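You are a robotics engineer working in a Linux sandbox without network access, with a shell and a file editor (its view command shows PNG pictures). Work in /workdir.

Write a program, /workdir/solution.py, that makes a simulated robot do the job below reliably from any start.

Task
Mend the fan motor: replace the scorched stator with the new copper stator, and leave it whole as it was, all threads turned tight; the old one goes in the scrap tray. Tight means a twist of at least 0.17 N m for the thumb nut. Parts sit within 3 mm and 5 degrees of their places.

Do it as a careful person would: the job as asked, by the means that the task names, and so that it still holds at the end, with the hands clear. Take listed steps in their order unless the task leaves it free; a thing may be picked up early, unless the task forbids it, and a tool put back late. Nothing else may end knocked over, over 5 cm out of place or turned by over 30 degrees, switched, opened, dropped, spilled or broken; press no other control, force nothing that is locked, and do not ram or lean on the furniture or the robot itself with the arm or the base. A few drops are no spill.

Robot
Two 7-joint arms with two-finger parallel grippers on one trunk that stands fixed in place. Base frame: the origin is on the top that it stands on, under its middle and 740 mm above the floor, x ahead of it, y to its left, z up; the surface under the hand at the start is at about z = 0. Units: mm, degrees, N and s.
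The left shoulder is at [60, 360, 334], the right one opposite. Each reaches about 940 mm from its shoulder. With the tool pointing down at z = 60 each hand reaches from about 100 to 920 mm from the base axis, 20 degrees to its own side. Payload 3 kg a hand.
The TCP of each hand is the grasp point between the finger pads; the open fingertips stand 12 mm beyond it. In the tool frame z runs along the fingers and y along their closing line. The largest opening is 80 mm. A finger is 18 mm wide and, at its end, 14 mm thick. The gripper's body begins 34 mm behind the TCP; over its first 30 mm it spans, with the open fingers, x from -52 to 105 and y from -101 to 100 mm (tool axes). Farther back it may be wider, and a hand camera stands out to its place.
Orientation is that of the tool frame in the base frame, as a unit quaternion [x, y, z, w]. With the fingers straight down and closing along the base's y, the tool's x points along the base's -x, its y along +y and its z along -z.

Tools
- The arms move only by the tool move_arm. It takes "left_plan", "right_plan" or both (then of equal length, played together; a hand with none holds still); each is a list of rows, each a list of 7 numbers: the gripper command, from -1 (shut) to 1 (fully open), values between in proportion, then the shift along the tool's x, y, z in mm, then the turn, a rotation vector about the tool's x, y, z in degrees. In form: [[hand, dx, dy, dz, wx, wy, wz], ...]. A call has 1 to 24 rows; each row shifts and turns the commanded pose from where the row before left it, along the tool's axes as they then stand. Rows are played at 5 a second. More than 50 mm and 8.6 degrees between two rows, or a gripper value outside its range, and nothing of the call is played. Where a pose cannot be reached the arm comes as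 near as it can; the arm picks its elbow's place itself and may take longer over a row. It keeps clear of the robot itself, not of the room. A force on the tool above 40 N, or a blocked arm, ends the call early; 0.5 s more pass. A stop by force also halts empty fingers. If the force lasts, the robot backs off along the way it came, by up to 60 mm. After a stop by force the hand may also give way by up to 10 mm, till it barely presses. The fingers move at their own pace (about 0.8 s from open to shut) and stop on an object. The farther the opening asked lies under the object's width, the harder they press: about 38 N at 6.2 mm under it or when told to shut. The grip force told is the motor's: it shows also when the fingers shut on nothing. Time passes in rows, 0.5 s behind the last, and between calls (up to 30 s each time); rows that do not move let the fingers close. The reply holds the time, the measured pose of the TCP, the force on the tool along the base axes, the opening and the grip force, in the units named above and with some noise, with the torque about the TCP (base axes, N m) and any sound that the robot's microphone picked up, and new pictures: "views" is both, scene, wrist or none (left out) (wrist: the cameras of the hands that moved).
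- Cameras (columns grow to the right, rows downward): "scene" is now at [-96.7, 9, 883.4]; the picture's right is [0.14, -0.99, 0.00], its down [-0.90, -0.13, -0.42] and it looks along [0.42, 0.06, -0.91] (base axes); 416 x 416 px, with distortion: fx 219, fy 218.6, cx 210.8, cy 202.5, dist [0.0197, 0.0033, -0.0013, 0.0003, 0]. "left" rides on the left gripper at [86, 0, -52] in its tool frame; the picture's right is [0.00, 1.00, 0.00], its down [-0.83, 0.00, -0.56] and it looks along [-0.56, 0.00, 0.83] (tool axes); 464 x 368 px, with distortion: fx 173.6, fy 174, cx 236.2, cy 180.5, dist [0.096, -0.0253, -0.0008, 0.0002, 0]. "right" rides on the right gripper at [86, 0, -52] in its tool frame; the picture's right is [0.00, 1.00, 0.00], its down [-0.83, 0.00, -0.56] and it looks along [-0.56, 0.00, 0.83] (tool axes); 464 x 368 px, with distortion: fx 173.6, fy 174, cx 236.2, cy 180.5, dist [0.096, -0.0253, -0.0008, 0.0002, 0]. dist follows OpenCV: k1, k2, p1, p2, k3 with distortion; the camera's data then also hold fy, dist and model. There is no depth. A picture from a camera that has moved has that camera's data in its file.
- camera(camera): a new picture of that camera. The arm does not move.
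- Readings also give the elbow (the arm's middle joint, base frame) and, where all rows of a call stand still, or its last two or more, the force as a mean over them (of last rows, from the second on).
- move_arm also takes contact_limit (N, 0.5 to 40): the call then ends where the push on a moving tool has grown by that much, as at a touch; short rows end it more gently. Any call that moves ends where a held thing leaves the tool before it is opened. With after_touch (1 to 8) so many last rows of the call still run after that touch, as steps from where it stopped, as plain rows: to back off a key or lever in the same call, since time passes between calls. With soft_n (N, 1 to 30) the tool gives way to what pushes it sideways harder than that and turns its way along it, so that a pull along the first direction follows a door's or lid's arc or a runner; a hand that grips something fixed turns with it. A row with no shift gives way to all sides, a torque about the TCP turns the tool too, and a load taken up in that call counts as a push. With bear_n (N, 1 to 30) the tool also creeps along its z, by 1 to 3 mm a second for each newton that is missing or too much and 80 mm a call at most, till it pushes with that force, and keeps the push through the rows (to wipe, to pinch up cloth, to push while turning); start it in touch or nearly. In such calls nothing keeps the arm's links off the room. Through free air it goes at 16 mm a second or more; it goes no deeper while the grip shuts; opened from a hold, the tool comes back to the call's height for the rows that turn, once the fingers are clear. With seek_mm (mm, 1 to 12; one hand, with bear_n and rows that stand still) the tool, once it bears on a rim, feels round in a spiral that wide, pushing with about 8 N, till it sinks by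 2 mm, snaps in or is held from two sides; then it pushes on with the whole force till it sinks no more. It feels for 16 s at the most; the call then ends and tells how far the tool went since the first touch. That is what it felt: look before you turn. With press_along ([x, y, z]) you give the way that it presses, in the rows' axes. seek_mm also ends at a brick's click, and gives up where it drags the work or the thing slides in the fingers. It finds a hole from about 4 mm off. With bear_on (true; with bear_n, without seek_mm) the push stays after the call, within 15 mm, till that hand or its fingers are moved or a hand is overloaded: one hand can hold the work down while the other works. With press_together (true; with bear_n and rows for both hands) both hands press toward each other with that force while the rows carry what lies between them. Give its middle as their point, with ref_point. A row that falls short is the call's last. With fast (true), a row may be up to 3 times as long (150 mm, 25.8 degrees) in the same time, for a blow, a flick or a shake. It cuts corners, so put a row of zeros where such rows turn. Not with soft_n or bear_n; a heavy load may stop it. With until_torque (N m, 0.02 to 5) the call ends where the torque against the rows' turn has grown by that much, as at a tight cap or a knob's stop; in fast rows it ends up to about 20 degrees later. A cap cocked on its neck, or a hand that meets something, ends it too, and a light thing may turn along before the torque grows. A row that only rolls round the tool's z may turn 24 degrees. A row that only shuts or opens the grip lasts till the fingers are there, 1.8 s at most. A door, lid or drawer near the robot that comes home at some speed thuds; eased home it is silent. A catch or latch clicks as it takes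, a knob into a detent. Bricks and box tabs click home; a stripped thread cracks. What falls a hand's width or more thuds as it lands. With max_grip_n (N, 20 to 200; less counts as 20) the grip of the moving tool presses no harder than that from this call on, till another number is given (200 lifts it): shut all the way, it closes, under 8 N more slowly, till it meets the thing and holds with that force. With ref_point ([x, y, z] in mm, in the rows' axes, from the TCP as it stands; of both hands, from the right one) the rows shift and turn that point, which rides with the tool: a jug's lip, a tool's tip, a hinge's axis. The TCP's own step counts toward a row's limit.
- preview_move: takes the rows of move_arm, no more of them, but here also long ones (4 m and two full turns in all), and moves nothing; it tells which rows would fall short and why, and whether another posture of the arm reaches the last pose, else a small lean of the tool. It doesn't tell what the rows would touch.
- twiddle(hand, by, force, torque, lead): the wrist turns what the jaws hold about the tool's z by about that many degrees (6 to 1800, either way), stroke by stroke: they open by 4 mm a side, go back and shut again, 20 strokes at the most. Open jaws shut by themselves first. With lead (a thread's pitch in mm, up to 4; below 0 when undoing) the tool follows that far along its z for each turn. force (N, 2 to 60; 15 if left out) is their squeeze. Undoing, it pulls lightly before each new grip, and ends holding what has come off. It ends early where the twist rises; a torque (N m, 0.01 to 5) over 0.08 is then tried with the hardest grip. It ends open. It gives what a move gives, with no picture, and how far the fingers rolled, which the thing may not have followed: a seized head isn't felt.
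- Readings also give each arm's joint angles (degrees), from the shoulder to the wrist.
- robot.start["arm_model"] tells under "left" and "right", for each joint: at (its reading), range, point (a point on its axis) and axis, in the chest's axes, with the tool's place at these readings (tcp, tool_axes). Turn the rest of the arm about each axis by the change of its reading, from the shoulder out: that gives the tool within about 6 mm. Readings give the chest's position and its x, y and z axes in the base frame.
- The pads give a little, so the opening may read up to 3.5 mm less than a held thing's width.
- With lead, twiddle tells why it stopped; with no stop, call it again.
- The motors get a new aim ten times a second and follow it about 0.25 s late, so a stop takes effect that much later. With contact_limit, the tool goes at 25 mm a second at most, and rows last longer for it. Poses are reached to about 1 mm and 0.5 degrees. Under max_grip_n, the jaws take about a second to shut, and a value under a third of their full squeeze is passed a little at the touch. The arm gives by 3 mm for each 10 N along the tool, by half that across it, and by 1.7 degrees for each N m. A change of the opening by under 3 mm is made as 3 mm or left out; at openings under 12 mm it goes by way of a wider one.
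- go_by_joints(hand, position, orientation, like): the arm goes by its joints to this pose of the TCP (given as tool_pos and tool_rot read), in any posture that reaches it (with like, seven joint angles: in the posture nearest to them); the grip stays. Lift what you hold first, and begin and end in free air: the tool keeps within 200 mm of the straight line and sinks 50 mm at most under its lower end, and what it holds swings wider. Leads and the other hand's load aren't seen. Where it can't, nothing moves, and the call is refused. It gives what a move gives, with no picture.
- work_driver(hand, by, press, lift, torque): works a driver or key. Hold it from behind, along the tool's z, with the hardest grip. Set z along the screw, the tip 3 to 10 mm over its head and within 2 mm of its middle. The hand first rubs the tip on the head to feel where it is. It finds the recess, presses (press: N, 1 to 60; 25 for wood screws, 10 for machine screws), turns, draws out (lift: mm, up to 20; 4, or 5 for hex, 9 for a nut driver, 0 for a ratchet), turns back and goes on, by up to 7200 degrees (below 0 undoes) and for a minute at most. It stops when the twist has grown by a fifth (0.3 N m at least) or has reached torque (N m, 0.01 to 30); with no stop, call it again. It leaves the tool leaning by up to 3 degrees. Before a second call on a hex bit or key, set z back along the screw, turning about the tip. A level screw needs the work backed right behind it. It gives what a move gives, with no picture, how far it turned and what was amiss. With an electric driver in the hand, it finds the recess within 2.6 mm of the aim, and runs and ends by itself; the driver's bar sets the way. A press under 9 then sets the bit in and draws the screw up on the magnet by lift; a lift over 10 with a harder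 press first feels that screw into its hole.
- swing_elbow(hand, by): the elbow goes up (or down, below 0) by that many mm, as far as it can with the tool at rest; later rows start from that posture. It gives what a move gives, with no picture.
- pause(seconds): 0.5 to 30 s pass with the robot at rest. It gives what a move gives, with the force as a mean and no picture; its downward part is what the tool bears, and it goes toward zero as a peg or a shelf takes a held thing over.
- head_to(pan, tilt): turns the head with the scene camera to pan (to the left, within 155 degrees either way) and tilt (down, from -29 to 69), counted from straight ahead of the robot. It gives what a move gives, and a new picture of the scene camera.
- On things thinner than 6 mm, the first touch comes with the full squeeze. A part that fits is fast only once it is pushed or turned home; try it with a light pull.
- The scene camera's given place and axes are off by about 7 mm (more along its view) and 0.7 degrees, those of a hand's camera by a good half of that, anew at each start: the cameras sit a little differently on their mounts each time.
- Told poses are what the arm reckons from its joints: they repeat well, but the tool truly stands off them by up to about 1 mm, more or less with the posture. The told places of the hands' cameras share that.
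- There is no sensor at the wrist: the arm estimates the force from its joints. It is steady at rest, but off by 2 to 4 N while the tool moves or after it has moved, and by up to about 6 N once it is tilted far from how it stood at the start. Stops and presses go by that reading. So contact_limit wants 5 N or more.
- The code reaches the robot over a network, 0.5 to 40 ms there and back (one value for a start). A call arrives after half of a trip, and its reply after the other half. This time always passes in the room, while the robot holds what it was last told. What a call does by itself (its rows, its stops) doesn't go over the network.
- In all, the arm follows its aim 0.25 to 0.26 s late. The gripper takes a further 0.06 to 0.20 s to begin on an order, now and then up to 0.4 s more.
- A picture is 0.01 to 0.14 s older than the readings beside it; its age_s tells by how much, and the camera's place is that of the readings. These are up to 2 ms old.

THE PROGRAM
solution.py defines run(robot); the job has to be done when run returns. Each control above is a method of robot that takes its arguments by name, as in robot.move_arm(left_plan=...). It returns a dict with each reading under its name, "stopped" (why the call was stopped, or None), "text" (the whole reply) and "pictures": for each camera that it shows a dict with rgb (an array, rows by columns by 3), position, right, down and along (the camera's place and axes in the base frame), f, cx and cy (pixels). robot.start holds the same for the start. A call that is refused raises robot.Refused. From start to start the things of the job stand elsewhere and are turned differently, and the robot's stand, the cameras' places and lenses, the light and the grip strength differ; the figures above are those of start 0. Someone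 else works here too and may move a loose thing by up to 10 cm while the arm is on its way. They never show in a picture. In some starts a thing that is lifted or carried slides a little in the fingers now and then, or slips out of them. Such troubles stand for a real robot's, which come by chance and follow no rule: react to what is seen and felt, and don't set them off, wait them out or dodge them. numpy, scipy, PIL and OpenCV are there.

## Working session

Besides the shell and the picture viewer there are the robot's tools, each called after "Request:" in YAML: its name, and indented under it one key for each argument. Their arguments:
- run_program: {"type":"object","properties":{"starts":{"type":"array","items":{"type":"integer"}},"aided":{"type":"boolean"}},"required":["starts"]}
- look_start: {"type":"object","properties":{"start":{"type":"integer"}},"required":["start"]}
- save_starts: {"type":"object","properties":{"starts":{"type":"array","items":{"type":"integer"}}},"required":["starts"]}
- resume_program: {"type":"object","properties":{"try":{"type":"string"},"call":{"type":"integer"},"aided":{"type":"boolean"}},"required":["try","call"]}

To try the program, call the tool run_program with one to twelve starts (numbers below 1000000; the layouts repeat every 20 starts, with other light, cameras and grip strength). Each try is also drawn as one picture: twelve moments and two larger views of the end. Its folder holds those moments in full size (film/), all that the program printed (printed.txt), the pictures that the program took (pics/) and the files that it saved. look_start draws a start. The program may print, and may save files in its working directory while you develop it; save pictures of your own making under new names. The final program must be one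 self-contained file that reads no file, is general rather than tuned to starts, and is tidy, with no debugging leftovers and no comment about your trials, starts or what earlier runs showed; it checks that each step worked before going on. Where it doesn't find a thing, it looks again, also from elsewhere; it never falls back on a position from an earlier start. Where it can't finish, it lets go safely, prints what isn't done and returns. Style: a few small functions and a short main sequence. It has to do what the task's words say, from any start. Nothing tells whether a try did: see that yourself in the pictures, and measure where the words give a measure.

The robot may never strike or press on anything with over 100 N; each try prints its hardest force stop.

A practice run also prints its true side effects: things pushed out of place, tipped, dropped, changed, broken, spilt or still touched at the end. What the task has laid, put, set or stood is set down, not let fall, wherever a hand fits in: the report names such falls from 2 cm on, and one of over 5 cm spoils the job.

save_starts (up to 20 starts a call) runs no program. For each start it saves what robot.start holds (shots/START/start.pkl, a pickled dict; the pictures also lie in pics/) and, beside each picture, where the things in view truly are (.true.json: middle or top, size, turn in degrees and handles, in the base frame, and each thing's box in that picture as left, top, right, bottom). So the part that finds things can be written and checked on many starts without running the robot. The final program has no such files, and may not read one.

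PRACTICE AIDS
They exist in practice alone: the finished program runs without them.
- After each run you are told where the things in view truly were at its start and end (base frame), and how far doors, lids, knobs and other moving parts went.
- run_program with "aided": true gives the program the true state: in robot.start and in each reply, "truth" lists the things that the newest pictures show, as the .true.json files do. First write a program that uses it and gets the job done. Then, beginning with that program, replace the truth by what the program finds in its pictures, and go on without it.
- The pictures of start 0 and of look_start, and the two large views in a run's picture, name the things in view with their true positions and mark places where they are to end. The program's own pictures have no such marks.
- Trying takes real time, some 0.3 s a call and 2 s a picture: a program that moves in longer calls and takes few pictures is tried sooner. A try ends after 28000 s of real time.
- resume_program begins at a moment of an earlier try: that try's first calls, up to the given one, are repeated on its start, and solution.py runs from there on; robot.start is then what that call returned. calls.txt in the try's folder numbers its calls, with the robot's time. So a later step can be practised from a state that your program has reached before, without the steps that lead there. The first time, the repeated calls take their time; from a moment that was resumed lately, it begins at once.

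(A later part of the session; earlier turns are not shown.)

```bash
cd /workdir && ls && wc -l src/*.py dev/debug.py && cat build.sh
```

```text
__pycache__
build.sh
dev
pics
runs
shots
solution.py
src
src_v023
src_v028
src_v030
src_v032
start0
truth.txt
  246 src/a_shapes.py
  326 src/b_vision.py
  175 src/c_hand.py
  356 src/d_bench.py
  503 src/e_job.py
   93 dev/debug.py
 1699 total
#!/bin/sh
# build.sh [debug]
cd /workdir; cat src/a_*.py src/b_*.py src/c_*.py src/d_*.py src/e_*.py > solution.py
[ "$1" = debug ] && cat dev/debug.py >> solution.py
python3 -m py_compile solution.py && (python3 -m pyflakes solution.py 2>/dev/null; wc -l solution.py)
```

```bash
cd /workdir && cat src/e_job.py
```

```text
# ------------------------------------------------------------------ taking and putting

HELD = (0.15, 0.15, 5, 0.1, 4, 0.1)  # how far a held part may slide in the fingers
TRIES = 8


def turns(period):
    return [frame(yaw=yaw) for yaw in range(0, 360, period or 15)]


def hover(bench, hand, stance, opening, least):
    """The stance above the given one at which the hand and its load are clear of all that stands below."""
    clear = least_height(bench.heights(12), hand.skin(opening, stance), stance)[0]
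    return raised(stance, max(least, clear - stance[2]))


def approach(bench, hand, part, grips, opening, but):
    """Brings the open fingers round a part in one of the grips, following it if it has been moved."""
    for _ in range(TRIES):
        index, stance = choose(bench, hand, [part.pose @ grip for grip in grips], opening, but)
        hand.grip(opening)
        travel(bench, hand, hover(bench, hand, stance, opening, 50))
        if not look_at(bench, hand, part.root):
            continue
        stance = as_stance(part.pose @ grips[index], stance[3])
        hand.go(raised(stance, 35))
        blocked = hand.feel(stance, step=4.0)
        if look_at(bench, hand, part.root) and not blocked:
            hand.go(as_stance(part.pose @ grips[index], stance[3]))
            return
        hand.feel(raised(hand.aim, 30), step=5.0)
    raise Setback(f"I cannot get at the {part.name}")


def seen_in_hand(view, hand, part):
    """A part's pose between the fingers, in the hand's frame, as a picture shows it, and how well that fits."""
    pose, fit = refine([view], part, search(view, part, part.pose, (0, 0, 14), 0), HELD, hand.pose)
    return inv(hand.pose) @ pose, fit


def shut_on(hand, part, grip, leeway=3.5):
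    """Shuts the fingers, and makes sure that they have met the part."""
    opening = hand.jaws
    hand.grip(0, max_grip_n=200)
    if abs(hand.opening - grip.width) > leeway:
        hand.grip(opening)
        part.lose()
        raise Setback(f"the fingers did not close on the {part.name}")
    hand.hold = grip if abs(hand.opening - grip.width) <= 3.5 else grip._replace(width=hand.opening)


def take_hold(hand, part):
    """Notes that the shut fingers hold a part, which they have squared up, and how it looks there."""
    local = inv(hand.hold.pose)
    local[::2, 3] = (inv(hand.pose) @ part.pose)[::2, 3]
    part.rest_on(hand, local)
    hand.seen = seen_in_hand(hand.view(), hand, part)[0]


def check_hold(hand, part):
    """Takes account of it if a part has slid in the fingers."""
    view, points = hand.view(), skin(part.kind.shape)
    seen, fit = seen_in_hand(view, hand, part)
    if (fit > max(SEEN, view.fit(part, hand.pose @ hand.seen) + 0.1)
            and np.abs(apply(seen, points) - apply(hand.seen, points)).max() > 1.2):
        part.local, hand.seen = seen @ inv(hand.seen) @ part.local, seen


def usual_grips(bench, part):
    period = 180 if part.host is bench.motor and part.kind.period else part.kind.period
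    return [turn @ part.kind.grip.pose for turn in turns(period)], min(part.kind.grip.width + 22.0, 80.0)


def take(bench, hand, part):
    approach(bench, employ(bench, hand), part, *usual_grips(bench, part), part.root)
    shut_on(hand, part, part.kind.grip)
    take_hold(hand, part)
    lift_out(bench, hand)


def lift_out(bench, hand):
    hand.go(hover(bench, hand, hand.aim, hand.opening, 10), step=8.0)


def line_up(bench, hand, part, host, seats):
    """Holds a part right above one of its seats on a host; returns that seat and the hand's stance there."""
    def stance_at(seat):
        return (host.pose if host else np.eye(4)) @ seat @ inv(part.local)

    for _ in range(TRIES):
        index, stance = choose(bench, hand, [stance_at(seat) for seat in seats], hand.opening + 12, host)
        lookout = as_stance(frame(*stance) @ frame(35 * bool(host)), stance[3])
        if clearances(bench, hand, [raised(lookout, 40)], hand.opening, host)[0] < 8:
            lookout = stance
        lookout[2] = max(hover(bench, hand, place, hand.opening, 15)[2] for place in (lookout, stance))
        travel(bench, hand, lookout)
        if not host or look_at(bench, hand, host):
            if hand.hold is part.kind.grip:
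                check_hold(hand, part)
            stance = as_stance(stance_at(seats[index]), stance[3])
            hand.go(np.r_[stance[:2], hand.aim[2], stance[3:]], hover(bench, hand, stance, hand.opening, 15), step=12.0)
            return seats[index], stance
    raise Setback(f"I cannot bring the {part.name} to its place")


def lower(hand, stance, seek):
    """Lowers a held part till it stands, feeling for its hole if it stops short; tells whether it is down."""
    hand.feel(raised(stance, -5))
    if seek and hand.stance[2] > stance[2] + 1.8:
        hand.play([np.zeros(6)] * 4, hand.aim, bear_n=10, seek_mm=4)
        hand.feel(np.r_[hand.aim[:2], stance[2] - 5, hand.aim[3:]])
    return hand.stance[2] < stance[2] + (1.8 if seek else 14)


def put(bench, hand, part, host, seats):
    for _ in range(2):
        seat, stance = line_up(bench, hand, part, host, seats)
        if lower(hand, stance, host in (bench.motor, bench.block)):
            break
        lift_out(bench, hand)
    else:
        raise Setback(f"the {part.name} does not go into its place")
    part.rest_on(host, seat)
    hand.grip(min(hand.hold.width + 12.0, 80.0))
    hand.go(hover(bench, hand, hand.aim, hand.opening, 45), step=15.0)
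    if hand.hold is part.kind.grip:
        look_at(bench, hand, part.root)
    else:
        part.lose()


def best_rest(part, local, width):
    """The most upright pose in which a hand that holds a part like this can put it on the table, if any."""
    for tilt in sorted(range(-180, 181, 3), key=abs):
        pitch = wrap(tilt - np.degrees(np.arctan2(local[0, 2], local[2, 2])))
        if abs(pitch) < LEAN and np.abs(np.subtract(part.kind.tilts, abs(tilt))).min() <= part.kind.sway:
            rest = frame(pitch=pitch) @ local
            rest = part.grounded(frame(*-apply(rest, middle_of(part.kind.shape))) @ rest)
            gap = ground_gap(rest @ inv(local), width)
            if gap >= -0.15 * part.kind.sway:
                return frame(z=max(-gap, 0)) @ rest
    return None


def set_aside(bench, hand, part, hands):
    rest = best_rest(part, part.local, hand.hold.width)
    if rest is None:
        raise Setback(f"I cannot put the {part.name} down as I hold it")
    place = free_spot(bench, part.radius + 40 * (hand.hold is not part.kind.grip), hands)
    put(bench, hand, part, None, [place @ turn @ rest for turn in turns(0)])


def fetch(bench, hand, part):
    """Gets a part into a hand, by way of the other hand and the table if it lies out of reach."""
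    other = bench.other(hand)
    if astray(bench, part):
        if bench.bracket.host is bench.motor and norm((part.middle - bench.motor.middle)[:2]) < 110:
            budge(bench, lambda pose: gaps(BASE.shape, apply(inv(pose), part.middle)))
        part.lose()
        raise Setback(f"I cannot get at the {part.name}")
    if part.host is not hand:
        if hand.ease(part.middle) < min(0, other.ease(part.middle)):
            take(bench, other, part)
            set_aside(bench, other, part, bench.hands)
        take(bench, hand, part)


def set_down(bench, hand):
    """Leaves a hand empty and open."""
    for part in list(hand.riders):
        if hand.hold is ROTOR.grip and not bench.block.riders:
            put(bench, hand, part, bench.block, [frame(z=2) @ turn for turn in turns(0)])
        else:
            set_aside(bench, hand, part, [hand])
    hand.grip(hand.jaws or min(hand.opening + 12.0, 80.0))


def shift(bench, hand, thing, place, yaws):
    """Takes hold of a big thing, from one of several sides, and draws it over the table to another place."""
    grip, opening = thing.kind.grip, min(thing.kind.grip.width + 16.0, 80.0)
    approach(bench, employ(bench, hand), thing, [frame(yaw=yaw) @ grip.pose for yaw in yaws], opening, thing)
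    shut_on(hand, thing, grip)
    goal = as_stance(place @ inv(thing.pose) @ hand.pose, hand.aim[3])
    hand.go(raised(hand.aim, 6), raised(goal, 6), goal, step=3.0)
    thing.local = place
    hand.grip(opening)
    hand.go(raised(hand.aim, 45), step=15.0)
    look_at(bench, hand, thing)


def budge(bench, merit):
    """Shifts the motor, by its bracket, to that free place near its first one which has most merit."""
    motor, base, heights = bench.motor, skin(BASE.shape), bench.heights(10, bench.motor)
    home = bench.home = motor.pose if bench.home is None else bench.home
    places = [frame(*40 * way[:3, 0]) @ spun(home, yaw) for way in turns(30) for yaw in (-20, 0, 20)]
    place = max(places, key=lambda pose: merit(pose) - heights[cells(apply(pose, base))].max()
                + min(bench.hand.ease(pose[:3, 3]), 0))
    shift(bench, bench.hand, motor, place, [yaw for yaw in range(0, 360, 15) if abs(wrap(yaw, 180)) < 65])


# ------------------------------------------------------------------ when a part has fallen

SHIFTS = ((0, 0), (0, 5), (0, 8), (-4, 5), (4, 5), (-4, 8), (4, 8), (-7, 8), (7, 8))  # from a pinch to the hand


def odd_grips(part):
    """All grips on a part as it lies: each with the hand's pose, and a cost for how upright it can then be put down."""
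    points = apply(inv(part.pose), part.skin())
    for pinch, lean, shift in product(part.kind.pinches, range(0, 360, 5), SHIFTS):
        grip = Grip(pinch.pose @ frame(pitch=lean) @ frame(shift[0], 0, shift[1]), pinch.width)
        poses = [pose for pose in part.pose @ np.array(turns(part.kind.period)) @ grip.pose
                 if tilt_of(pose) < LEAN and abs(pose[2, 1]) < 0.65 and ground_gap(pose, grip.width + 14) > 1]
        hand = PALM + fingers(grip.width + 6) + fingers(grip.width + 14)
        if poses and gaps(hand, apply(inv(grip.pose), points)).min() > 2:
            rest = best_rest(part, inv(grip.pose), grip.width)
            for pose in poses * (rest is not None):
                leaning = max(tilt_of(pose), tilt_of(rest @ grip.pose))
                yield grip, pose, tilt_of(rest) + 0.2 * leaning + 0.3 * norm(shift) + 30 * abs(pose[2, 1])


def best_grip(bench, hand, part):
    """The cost, grip and stance that suit a part best as it lies, if there is room for any."""
    options, choices = list(odd_grips(part)), []
    for width in {grip.width for grip, _, _ in options}:
        grips, poses, costs = zip(*(option for option in options if option[0].width == width))
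        with suppress(Setback):
            index, stance = choose(bench, hand, poses, width + 14, part, np.array(costs))
            choices.append((costs[index], grips[index], stance))
    return min(choices, key=lambda choice: choice[0], default=None)


def turn_up(bench, part):
    """Picks a part up as it lies and puts it in a free place, upright or nearer to it; tells whether it could."""
    hand, small, pose = employ(bench, bench.hand_for(part.middle)), part.kind in (NUT, COLLAR), part.pose
    choice = best_grip(bench, hand, part)
    if small and not choice:  # to get it out of a corner, any pinch will do
        part.local = frame(*part.middle[:2], part.skin()[:, 2].min())
        choice = best_grip(bench, hand, part)
    if not choice:
        part.local = pose
        return False
    cost, grip, stance = choice
    if cost > 60:  # it will not stand yet, so it is to be put down facing another way
        hand.barred.append(stance)
    before = as_stance(frame(*stance) @ frame(z=25), stance[3])
    hand.grip(grip.width + 14.0)
    travel(bench, hand, hover(bench, hand, before, hand.opening, 10))
    if hand.feel(before, step=4.0) or hand.feel(stance, step=3.0):
        hand.barred.append(stance)
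        hand.feel(as_stance(hand.pose @ frame(z=25), stance[3]), step=4.0)
        part.lose()
        raise Setback(f"something is in the way at the {part.name}")
    hand.go(stance)
    shut_on(hand, part, grip, 11 if small else 3.5)
    take_hold(hand, part)
    lift_out(bench, hand)
    if part is bench.rotor and cost < 60 and hand.ease(bench.block.middle) > 0:
        put(bench, hand, part, bench.block, [frame(z=2) @ turn for turn in turns(0)])
    else:
        set_aside(bench, hand, part, [hand])
    return True


def astray(bench, part):
    """Whether a part lies neither in a seat nor upright on the table with room for the usual grip."""
    if part.host:
        return False
    hand, (grips, opening) = bench.hand_for(part.middle), usual_grips(bench, part)
    return (tilt_of(part.pose) > 5 or part.pose[2, 3] > 2.5
            or clearances(bench, hand, [as_stance(part.pose @ grip) for grip in grips], opening, part).max() < 6)


def check_pushed(bench, place):
    """Looks whether a fall has pushed the big things near it, and notes where those belong that went far."""
    for thing in (bench.motor, bench.block, bench.tray):
        if norm((thing.middle - place)[:2]) < thing.radius + 100 and not thing.lost:
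            before = thing.pose
            inspect(bench, employ(bench, bench.hand_for(thing.middle)), thing, place[2])
            change = as_stance(inv(before) @ thing.pose)
            if thing is not bench.motor and (norm(change[:2]) > 30 or abs(wrap(change[3], 90)) > 18):
                bench.pushed.setdefault(thing, before)


def tidy(bench):
    """Finds what is lost, stands up the fallen parts that a hand gets at, and puts back what they pushed away."""
    for _ in range(TRIES):
        for thing in bench.things:
            if thing.lost:
                find(bench, thing)
        fallen = sorted((part for part in bench.parts if astray(bench, part)), key=lambda part: -part.middle[2])
        if not any(turn_up(bench, part) for part in fallen):
            break
    for thing in [thing for thing in bench.pushed if not thing.riders]:
        home = bench.pushed.pop(thing)
        home = spun(home, 90 * round(as_stance(inv(home) @ thing.pose)[3] / 90))
        shift(bench, bench.hand_for(thing.middle), thing, home, range(0, 360, 90))


def recover(bench):
    """Frees the hands after a setback, and looks what a fall may have done."""
    for hand in sorted(bench.hands, key=lambda hand: hand.aim[2]):
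        set_down(bench, hand)
        park(bench, hand)
    for thing in [thing for thing in bench.things if thing.lost][:1]:
        check_pushed(bench, thing.middle)


def persist(step, bench, *arguments):
    """Tries a step again after a setback, unless there have been too many or the same keeps coming."""
    setbacks = []
    while True:
        try:
            if setbacks:
                recover(bench)
            tidy(bench)
            return step(bench, *arguments)
        except Setback as setback:
            setbacks.append(str(setback))
            if len(setbacks) == 2 * TRIES or setbacks.count(str(setback)) == TRIES / 2:
                raise
            print(f"Trying again: {setback}.")


# ------------------------------------------------------------------ the steps with the loose parts

def make_room(bench):
    """Moves the motor a little if it stands too near the robot's body for the hand to get at its parts."""
    hand = employ(bench, bench.hand)

    def room(pose):
        stances = [as_stance(pose @ turn @ bench.old.local @ STATOR.grip.pose) for turn in turns(180)]
        return clearances(bench, hand, stances, 80.0, bench.motor).max()

    if room(bench.motor.pose) < 30:
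        budge(bench, lambda pose: room(pose) + hand.ease(pose[:3, 3]))


def stow(bench, part):
    fetch(bench, bench.hand, part)
    set_aside(bench, bench.hand, part, [bench.hand])


def fit(bench, part, host, height, period):
    fetch(bench, bench.hand, part)
    put(bench, bench.hand, part, host, [frame(z=height) @ turn for turn in turns(period)])


def scrap(bench, part):
    hand = bench.hand_for(bench.tray.middle)
    fetch(bench, hand, part)
    put(bench, hand, part, bench.tray, [frame(z=4) @ turn for turn in turns(0)])


def fit_collar(bench):
    """Slides the collar on to the rotor's shaft, if it has come off."""
    if bench.collar.host is not bench.rotor:
        fit(bench, bench.collar, bench.motor, 85.0, 180)
    bench.collar.rest_on(bench.rotor, frame(z=59))


# ------------------------------------------------------------------ the thumb nuts

PITCH = 1.0
NUT_CLEAR = 34.0
RESISTS = 0.22  # N m; somewhat more than a tight nut has to hold
MOST_TURNING = 360 * ((NUT_FREE - NUT_SEAT) / PITCH + 3)


def stroke_range(bench, hand, nut_pose):
    """The lowest and highest yaw of the longest free roll of a hand on a nut."""
    place = (nut_pose @ NUT.grip.pose)[:3, 3]
    yaws = hand.easy_yaw(place) + np.arange(-ROLL + 5, ROLL - 4, 5)
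    free = clearances(bench, hand, [np.r_[place, yaw, 0, 0] for yaw in yaws], NUT_CLEAR, bench.motor) >= 8
    runs = np.flatnonzero(np.diff(np.r_[0, free, 0])).reshape(-1, 2) - (0, 1)
    if not len(runs) or np.ptp(runs, axis=1).max() < 6:
        raise Setback("there is no room to turn the nut")
    low, high = yaws[runs[np.ptp(runs, axis=1).argmax()]]
    spare = max(0, high - low - 235) / 2
    return low + spare, high - spare


def reach_nut(bench, nut, end):
    """Brings the open fingers round a nut on its stud, at one end of their stroke; returns both ends."""
    ends = stroke_range(bench, employ(bench, bench.hand), nut.pose)
    grip = frame(yaw=ends[end] - as_stance(nut.pose)[3]) @ NUT.grip.pose
    approach(bench, bench.hand, nut, [grip], NUT_CLEAR, bench.motor)
    return ends


def turn_nut(hand, nut, yaw, **options):
    """Turns a gripped nut along its thread, towards a yaw of the hand."""
    before = hand.aim[3]
    hand.go(hand.aim + (0, 0, PITCH * (yaw - before) / 360, yaw - before, 0, 0), **options)
    height = np.clip(nut.local[2, 3] + PITCH * (hand.stance[3] - before) / 360, NUT_SEAT, NUT_FREE)
    nut.local = frame(*nut.local[:2, 3], height)


def stroke(hand, nut, start, end):
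    """Grips a nut anew and turns it, though only a little way against resistance; returns how far."""
    aim, last_bit = np.r_[(nut.pose @ NUT.grip.pose)[:3, 3], start, 0, 0], 10 * np.sign(end - start)
    hand.grip(NUT_CLEAR)
    hand.go(aim)
    shut_on(hand, nut, NUT.grip)
    pulled = hand.stance - aim
    turn_nut(hand, nut, end - last_bit, until_torque=RESISTS)
    turn_nut(hand, nut, hand.aim[3] + last_bit)
    # The nut draws the hand to where its stud truly is.
    nut.root.local = frame(*0.35 * (pulled + hand.stance - aim)[:2]) @ nut.root.local
    return abs(hand.stance[3] - start)


def unscrew(bench, nut):
    hand, turned = bench.hand, 0.0
    low, high = reach_nut(bench, nut, 0)
    while turned < MOST_TURNING:
        turned += max(stroke(hand, nut, low, high), 60)
        if nut.local[2, 3] >= NUT_FREE and not hand.go(raised(hand.aim, 5), step=1.5, contact_limit=TOUCH):
            nut.rest_on(None, hand.pose @ inv(NUT.grip.pose))
            take_hold(hand, nut)
            return lift_out(bench, hand)
    hand.grip(NUT_CLEAR)
    raise Setback("the thumb nut does not come off")


def take_off(bench, nut):
    if nut.host is bench.motor:
        unscrew(bench, nut)
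    stow(bench, nut)


def start_thread(bench, nut):
    taken = [other.local[0, 3] for other in bench.nuts if other.host is bench.motor]
    hand, tip = bench.hand, frame(next(x for x in STUDS if x not in taken), 0, NUT_FREE)
    fetch(bench, hand, nut)
    low, high = stroke_range(bench, hand, bench.motor.pose @ tip)
    stance = line_up(bench, hand, nut, bench.motor, [tip @ frame(yaw=high - as_stance(bench.motor.pose)[3])])[1]
    if not lower(hand, stance, False):
        lift_out(bench, hand)
        raise Setback("the thumb nut does not sit on its stud")
    nut.rest_on(bench.motor, tip)
    turn_nut(hand, nut, low, bear_n=4)
    hand.grip(NUT_CLEAR)
    hand.go(raised(hand.aim, 30), step=15.0)


def screw_on(bench, nut):
    """Puts a nut on its stud and turns it till it has twice resisted hard, down on the bracket."""
    hand, turned, resisted = bench.hand, 0.0, 0
    if nut.host is not bench.motor:
        start_thread(bench, nut)
    low, high = reach_nut(bench, nut, 1)
    while turned < MOST_TURNING and resisted < 2:
        turned += max(stroke(hand, nut, high, high - 18 if resisted else low), 60)
        loaded = hand.torque
        hand.grip(NUT_CLEAR)
        resisted = resisted + 1 if loaded - hand.torque > RESISTS else 0
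    height = (inv(bench.motor.pose) @ hand.pose @ seen_in_hand(hand.view(), hand, nut)[0])[2, 3]
    hand.go(raised(hand.aim, 40), step=15.0)
    if height > NUT_SEAT + 3:
        unscrew(bench, nut)
        raise Setback("the thumb nut has not run down its thread")
    if resisted < 2:
        raise Setback("the thumb nut does not get tight")


# ------------------------------------------------------------------ the job

def stand_down(bench, hand):
    """Sets down what a hand still holds, in a free place or else where it is, and parks the hand."""
    with suppress(Setback):
        set_down(bench, hand)
    with suppress(Setback):
        for part in list(hand.riders):
            hand.feel(raised(hand.aim, -part.skin()[:, 2].min()))
            part.lose()
            set_down(bench, hand)
        park(bench, hand)


def run(robot):
    bench = Bench(robot)
    motor, nuts = bench.motor, bench.nuts
    steps = [("make room at the motor", make_room),
             *(("take a thumb nut off", take_off, nut) for nut in nuts),
             ("take the bracket off", stow, bench.bracket),
             ("stand the rotor in its block", fit, bench.rotor, bench.block, 2.0, 0),
             ("scrap the scorched stator", scrap, bench.old),
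             ("fit the new stator", fit, bench.new, motor, 27.0, 180),
             ("fit the rotor", fit, bench.rotor, motor, 18.0, 0),
             ("fit the collar", fit_collar),
             ("fit the bracket", fit, bench.bracket, motor, 58.8, 180),
             *(("screw a thumb nut on tight", screw_on, nut) for nut in nuts)]
    try:
        survey(bench)
        while steps:
            persist(steps[0][1], bench, *steps[0][2:])
            del steps[0]
    except Setback as setback:
        print(f"Giving up: {setback}. Not done: {'; '.join(step[0] for step in steps)}.")
    for hand in sorted(bench.hands, key=lambda hand: hand.aim[2]):
        stand_down(bench, hand)
```

```bash
cd /workdir && cat src/d_bench.py
```

```text
# ------------------------------------------------------------------ the bench: what is where, and the ways round it

MIDDLE = np.array([270.0, 0.0])
MAST = (disc(116, 0, 55), Prism(152, 60, 8, 0, 110), Prism(112, 52, 15, 0, 460, -46))  # it turns with the head
SHOULDERS = (disc(200, 0, 460, 60, 360), disc(200, 0, 460, 60, -360))
BOUNDS = (Prism(70, 1400, 1, 0, 460, 685), Prism(800, 40, 1, 0, 460, 330, 680))  # the hands keep this side of the walls
TALL = 450.0  # a hand cannot pass over what is taller, and is parked when it is higher
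CRUISE = 150.0  # at this height an empty hand passes over all the parts
ALOFT = 190.0  # and at this one also over a tall part that has got caught on the motor
HEAD_POSES = ((0, 65), (35, 62), (-35, 62), (15, 52), (-15, 52))
SEEN = 0.33  # the least agreement of edges at which a thing counts as seen


class Bench:
    def __init__(self, robot):
        self.robot, self.hands = robot, [Hand(robot, "right"), Hand(robot, "left")]
        self.leaflet, self.tray = Thing("leaflet", LEAFLET), Thing("scrap tray", TRAY)
        self.motor, self.block = Thing("motor", BASE), Thing("rotor block", BLOCK)
        self.new = Thing("new stator", STATOR)
        self.old = Thing("scorched stator", SCORCHED, self.motor, frame(z=27))
        self.rotor = Thing("rotor", ROTOR, self.motor, frame(z=18))
        self.collar = Thing("collar", COLLAR, self.rotor, frame(z=59))
        self.bracket = Thing("bracket", BRACKET, self.motor, frame(z=58.3))
        self.nuts = [Thing("thumb nut", NUT, self.motor, frame(x, 0, NUT_SEAT)) for x in STUDS]
        self.parts = [self.new, self.old, self.rotor, self.collar, self.bracket, *self.nuts]
        self.things = [self.leaflet, self.tray, self.motor, self.block, *self.parts]
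        self.clutter, self.pan, self.pushed, self.home = np.zeros((0, 3)), 0, {}, None

    @property
    def hand(self):
        """The hand that does the work at the motor."""
        return self.hands[0]

    def other(self, hand):
        return self.hands[hand is self.hand]

    def hand_for(self, place, margin=0):
        return self.hands[int(self.hand.ease(place) < min(margin, self.hands[1].ease(place)))]

    def seats(self, part):
        """The hosts, and the places on them, into which a part fits."""
        return {ROTOR.shape: [(self.motor, frame(z=18)), (self.block, frame(z=2))],
                COLLAR.shape: [(self.rotor, frame(z=z)) for z in range(59, 102, 3)],
                STATOR.shape: [(self.motor, frame(z=27))], BRACKET.shape: [(self.motor, frame(z=58.5))],
                NUT.shape: [(self.motor, frame(x, 0, z)) for x in STUDS for z in np.linspace(NUT_SEAT, NUT_FREE, 4)],
                }.get(part.kind.shape, [])

    def standing(self, but=None):
        return [thing for thing in self.things if not (thing.host or thing.lost or thing is but)]

    def clouds(self, but=None):
        """Points all over the things and the robot's own body, each lot with how well its place is known."""
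        return [(self.clutter, 1.0), (apply(frame(yaw=self.pan), skin(MAST)), 8.0), (skin(SHOULDERS + BOUNDS), 8.0),
                *((thing.skin(), 1.5 if thing is self.motor else 1.0) for thing in self.standing(but))]

    def heights(self, margin=0, but=None):
        """How high all that reaches over the table's cells, widened by a margin."""
        return np.max([cv2.dilate(relief(points), kernel(margin / trust)) for points, trust in self.clouds(but)], axis=0)

    def view(self, hand, thing):
        """A hand's picture in which all that may stand before a thing is masked."""
        view = hand.view()
        for other in self.standing(thing) + hand.riders:
            if other is not thing and norm(other.pose[:2, 3] - view.eye[:2]) < norm(thing.pose[:2, 3] - view.eye[:2]):
                view.hide_thing(other)
            elif other is not thing and other in hand.riders:
                view.hide_thing(other)
        return view


def least_height(heights, points, stance):
    """How high a hand must be over the place of a stance, and whether something too tall is in its way there."""
    placed = apply(frame(*stance), points)
    below = heights[cells(placed)]
    return stance[2] + 11 + (below * (below < TALL) - placed[:, 2]).max(), below.max() >= TALL


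def clearances(bench, hand, stances, opening, but):
    """How much room a hand has to all sides at each of the stances, and on its last way there."""
    points = np.vstack([np.c_[points, np.full(len(points), trust)] for points, trust in bench.clouds(but)])
    points = points[norm(points[:, :3] - np.mean(stances, axis=0)[:3], axis=1) < 330]
    room = []
    for stance in stances:
        shape = [prism._replace(z1=prism.z1 + 25) for prism in fingers(opening) + body(stance)]
        local = apply(inv(frame(*stance)), points[:, :3])
        near = (local[:, 2] > -45) & (norm(local[:, :2], axis=1) < np.minimum(100 + 8 * np.abs(local[:, 2] + 10), 150))
        room.append(np.min(gaps(shape, local[near]) * points[near, 3], initial=36))
    return np.maximum(room, 0)


def choose(bench, hand, poses, opening, but, costs=0):
    """Of the hand's poses that would do, the index and stance of the one with most room and least turning."""
    stances = np.array([as_stance(pose, hand.easy_yaw(pose[:3, 3])) for pose in poses])
    rolls = np.array([abs(stance[3] - hand.easy_yaw(stance)) for stance in stances])
    room = clearances(bench, hand, stances, opening, but)
    merit = -120 / (room + 1) - costs - 0.02 * np.abs(stances[:, 3] - hand.aim[3]) - 0.1 * np.maximum(rolls - 90, 0)
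    merit[(room < 2.5) | (rolls > ROLL)] = -np.inf
    merit -= 60 * hand.doubt(stances)
    for _ in range(min(np.isfinite(merit).sum(), 60)):
        best = np.argmax(merit)
        if hand.reaches(stances[best]):
            return best, stances[best]
        merit -= 30 * kinship(stances, stances[best])
        merit[best] = -np.inf
    raise Setback(f"the {hand.side} hand has no room at {stances[0, :2].round()}")


def ready(hand):
    return np.r_[MIDDLE, 400.0, hand.easy_yaw(MIDDLE), 0, 0]


def ways(start, goal, slant):
    """Straight and bent ways between two stances, in short steps, that turn the hand evenly, late or early."""
    middle, round_about = (start + goal)[:3] / 2, [90 * frame(yaw=slant + yaw)[:3, 0] for yaw in range(0, 360, 45)]
    places = [middle + (bend, 0, 0) for bend in (0, 70, 140)]
    if norm((goal - start)[:2]) > 50:
        places += [end[:3] + offset for end in (start, goal) for offset in round_about]
    for place in places:
        for share in (0.5, 0, 1) if np.abs(goal - start)[3:].max() > 20 else (0.5,):
            corner = np.r_[place, start[3:] + share * (goal - start)[3:]]
            legs = [np.linspace(a, b, 2 + int(max(norm((b - a)[:2]) / 14, np.abs(b - a)[3:].max() / 7)))
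                    for a, b in ((start, corner), (corner, goal))]
            yield np.vstack([legs[0], legs[1][1:]])


def travel(bench, hand, goal):
    """Goes to a stance, keeping as low as the things on the way allow."""
    hand.unwind(55)
    heights, points = np.maximum(bench.heights(12), 10), hand.skin(hand.jaws or hand.opening, [hand.aim, goal])
    floor, options = max(min(hand.aim[2], goal[2]), 0 if hand.riders else CRUISE), []
    for way in ways(hand.aim, goal, as_stance(bench.motor.pose)[3]):
        least, blocked = np.array([least_height(heights, points, stance) for stance in way]).T
        way[:, 2] = maximum_filter1d(np.maximum(least, floor), 3)
        cramped = hand.ease(way).min() < min(hand.ease(way[[0, -1]]).min(), 0) - 5
        options.append((len(way) + (way[:, 2] - floor).sum() / 20 + 100 * cramped + 200 * blocked.sum(), way))
    way = min(options, key=lambda option: option[0])[1]
    if way[0, 2] > hand.aim[2] + 2:
        hand.go(way[0], step=20.0)
    hand.go(*way[1:], goal, step=25.0)
    if not leans(goal) and hand.unwind(55 if hand.riders else 25):
        hand.go(np.r_[goal[:2], hand.aim[2], goal[3:]], goal, step=35.0)


def stand_back(hand):
    """Swings a raised hand up and out to its own side, with the shoulder's narrow side towards the work."""
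    place = np.array([468.0, 469.0 * hand.sign, 744.0])
    hand.swing(np.r_[place, hand.easy_yaw(place), 0, 0], shoulder=75.0)


def park(bench, hand):
    if hand.aim[2] < TALL:
        travel(bench, hand, ready(hand))
        stand_back(hand)


def free_spot(bench, radius, hands):
    """A place on the table, with room all round, that the hands reach."""
    heights = bench.heights()
    low, high = (CELL * cv2.distanceTransform(np.uint8(heights < top), cv2.DIST_L2, 5) for top in (1, 45))
    ease = np.min([hand.ease(TABLE) for hand in hands], axis=0)
    merit = (3 * np.minimum(low - radius, 40) + 1.5 * np.minimum(high, 120)
             + np.minimum(6 * ease, np.minimum(ease / 2 + 20, 70))
             - 0.25 * norm(TABLE[..., :2] - bench.motor.pose[:2, 3], axis=-1))
    merit[(TABLE[..., 0] < 90) | (TABLE[..., 0] > 500)] = -np.inf
    return frame(*TABLE[np.unravel_index(merit.argmax(), merit.shape)])


# ------------------------------------------------------------------ finding things

def head_view(bench, pan, tilt):
    bench.pan = pan
    return View(bench.robot.head_to(pan=pan, tilt=tilt)["pictures"]["scene"])


def face_away(bench):
    """Turns the head so that the plate at the mast's foot points away from the motor."""
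    head_view(bench, -45 if bench.motor.pose[1, 3] > 0 else 45, 62)


def pick_out(view, thing, near, others=()):
    """Looks for a thing anywhere in a picture; tells whether it was seen."""
    for other in others:
        view.hide_thing(other, 0)
    pose = detect(view, thing, near)
    if pose is not None:
        thing.local = pose
    return pose is not None


def survey(bench):
    """Finds the things on the table with the head's camera, and notes what else stands there."""
    for hand in bench.hands:
        hand.go(np.r_[hand.aim[:2], max(hand.aim[2], 400.0), hand.aim[3:]])
        stand_back(hand)
    missing = bench.standing()
    for pan, tilt in HEAD_POSES:
        view = head_view(bench, pan, tilt)
        for thing in bench.standing():
            if thing in missing and pick_out(view, thing, MIDDLE):
                missing.remove(thing)
            if thing not in missing:
                view.hide_thing(thing)
        if not missing:
            clutter = cv2.morphologyEx(view.from_above(view.colours[..., 1] > 0.35, 20.0), cv2.MORPH_OPEN, kernel(4))
            bench.clutter = np.vstack([TABLE[clutter > 0] + (0, 0, z) for z in (10, 25, 40)])
            bench.hands.sort(key=lambda hand: -min(hand.ease(t.pose[:3, 3]) for t in (bench.motor, bench.block)))
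            return face_away(bench)
    raise Setback("I do not see the " + " or the ".join(thing.name for thing in missing))


def spot(view, thing, slack=STANDING):
    """Looks for a thing where it was and then round there; tells whether it was seen."""
    found = []
    for reach, spread in ((6, 2), (40, 1600 / thing.radius)):
        guess = search(view, thing, thing.grounded(thing.pose), (reach, reach, 0), min(spread, thing.kind.period / 2))
        found.append(refine([view], thing, guess, slack))
        if found[-1][1] > 0.5 and norm((found[-1][0] - thing.pose)[:2, 3]) < 4:
            break
    pose, fit = max(found, key=lambda entry: entry[1])
    if fit > SEEN:
        thing.local = pose
    return fit > SEEN


def overlooks(bench, hand, place, wishes):
    """Those stances above a place (a roll from the easy yaw, and a shift in the hand's frame) that have room."""
    stances = [as_stance(frame(*place, hand.easy_yaw(place) + roll) @ frame(*shift), hand.easy_yaw(place))
               for roll, *shift in wishes]
    room = clearances(bench, hand, stances, hand.opening, None)
    return [stance for stance, margin in zip(stances, room) if margin >= 20 and hand.ease(stance) > -20]


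def vantages(bench, hand, place, count):
    """Stances from which a hand's camera sees a place: one from right above, the others from all round."""
    wishes, chosen = list(product(range(-120, 121, 30), (-20, 50), (-60, 0, 60), (0,))), []
    height = ALOFT if bench.rotor.lost or bench.bracket.lost else np.clip(place[2] + 85, CRUISE, ALOFT)
    stances = overlooks(bench, hand, np.r_[place[:2], height], wishes)
    eyes = np.array([(frame(*stance) @ frame(-86))[:2, 3] - place[:2] for stance in stances])
    for _ in range(min(count, len(stances))):
        apart = np.min([norm(eyes - eyes[k], axis=1) for k in chosen], axis=0) if chosen else 0
        chosen.append(np.argmax(apart - 0.7 * norm(eyes, axis=1) - 200 * hand.doubt(np.array(stances))))
    return sorted((stances[k] for k in set(chosen)), key=lambda stance: stance[3])


def tour(bench, hand, stances):
    """Brings a hand to one stance after the other, or as near as it gets."""
    for stance in stances:
        with suppress(OutOfReach):
            travel(bench, hand, stance)
        yield stance


def calibrate(bench, hand):
    """Learns how a hand's camera truly sits, from pictures of one thing taken from several sides."""
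    wishes = ((-120, 0, 0, 50), (-60, 0, -50, 70), (0, 60, 0, 45), (60, 0, 50, 70), (120, 0, 0, 50))
    rounds = {thing: overlooks(bench, hand, np.r_[thing.middle[:2], max(thing.skin()[:, 2].max(), 90.0)], wishes)
              for thing in (bench.motor, bench.block, bench.tray)}
    thing, views, sightings = max(rounds, key=lambda thing: min(len(rounds[thing]), 4)), [], []
    for _ in tour(bench, hand, rounds[thing]):
        view = bench.view(hand, thing)
        if spot(view, thing, LOOSE):
            views.append(view)
            sightings.append(view.sighting(thing, thing.pose, 1.2))
            thing.local = thing.grounded(frame(*as_stance(thing.pose)[:4]))
    if len(views) < 3:
        raise Setback(f"the {hand.side} hand's camera does not show the {thing.name} well")
    for _ in range(2):
        start = thing.grounded(thing.pose)
        thing.local, step = solve(sightings, start, frame(*start[:3, 3]), STANDING, MOUNT)
        hand.mount = hand.mount @ nudge(step)
        for view in views:
            view.mount = hand.mount
        sightings = [view.sighting(thing, refine([view], thing, thing.pose, LOOSE)[0], 1.2) for view in views]
    hand.calibrated = True


def hunt(bench, hand, thing):
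    """Looks for a big thing that is not where it was: from above with the hand, then with the head."""
    near, others = thing.pose[:2, 3], bench.standing(thing)
    for _ in tour(bench, hand, vantages(bench, hand, np.r_[near, 90.0], 3)):
        if pick_out(hand.view(), thing, near, others + hand.riders):
            return
    park(bench, hand)
    found = any(pick_out(head_view(bench, *pose), thing, near, others) for pose in HEAD_POSES)
    face_away(bench)
    hand.swing(ready(hand))
    if not found:
        raise Setback(f"I do not find the {thing.name}")


def look_at(bench, hand, thing):
    """Looks at a thing from where the hand is; tells whether it is still about where it was taken to be."""
    before = thing.pose
    if not spot(bench.view(hand, thing), thing):
        hand.feel(raised(hand.aim, 20), step=5.0)
        if thing in bench.parts:
            thing.lose()
            raise Setback(f"the {thing.name} is not where it was")
        hunt(bench, hand, thing)
        return False
    change = as_step(inv(before) @ thing.pose)
    return norm(change[:3]) < 6 and norm(change[3:]) < 5


def inspect(bench, hand, thing, height=0.0):
    for _ in tour(bench, hand, vantages(bench, hand, np.r_[thing.middle[:2], height], 1)):
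        look_at(bench, hand, thing)


def employ(bench, hand):
    """Gets the other hand out of the way; a hand that is new to the work first has a close look at its things."""
    park(bench, bench.other(hand))
    if hand.aim[2] > TALL:
        hand.swing(ready(hand))
    if not hand.calibrated:
        calibrate(bench, hand)
        for thing in (bench.motor, bench.block, bench.new, bench.tray):
            if thing in bench.standing() and bench.hand_for(thing.middle) is hand:
                inspect(bench, hand, thing, thing.skin()[:, 2].max() - 30)
    return hand


def look_round(bench, place, sought):
    """Pictures of a place from several sides, with all that is known accounted for."""
    hand, views = employ(bench, bench.hand_for(place, 60)), []
    hand.grip(80.0)
    for _ in tour(bench, hand, vantages(bench, hand, place, 4)):
        views.append(hand.view())
        views[-1].account_for(bench.standing(), sought)
    return views


def find(bench, part):
    """Looks for a lost part, first about its last place and then all over the table, and closely where it may be."""
    last, seats = part.middle, bench.seats(part)
    places = sorted(product((110, 280, 450), range(-340, 341, 170), (20,)), key=lambda place: norm(last - place))
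    likely = [bench.rotor.middle] * (part is bench.collar) + [last, bench.motor.middle + (0, 0, 50)]
    for place in np.array(likely + places):
        views, host, local, surety = [], None, None, -1.0
        for spread in (70, 25):
            if not views or norm((part.middle - place)[:2]) > 30:
                views += look_round(bench, part.middle if views else place, part)
            if len(views) > 1:
                near = (place if local is None else part.middle)[:2]
                host, local, fit = locate(views, part, cv2.erode(bench.heights(), np.ones((2, 2))), near, spread, seats)
                part.local = host.pose @ local if host else local
                surety = fit - (0.3 if host or part.kind.colour == "grey" else 0.5)
            if surety < -0.08:
                break
        if surety > 0:
            part.lost = False
            return part.rest_on(host, local)
    part.local = frame(*last)
    raise Setback(f"I do not find the {part.name}")
```

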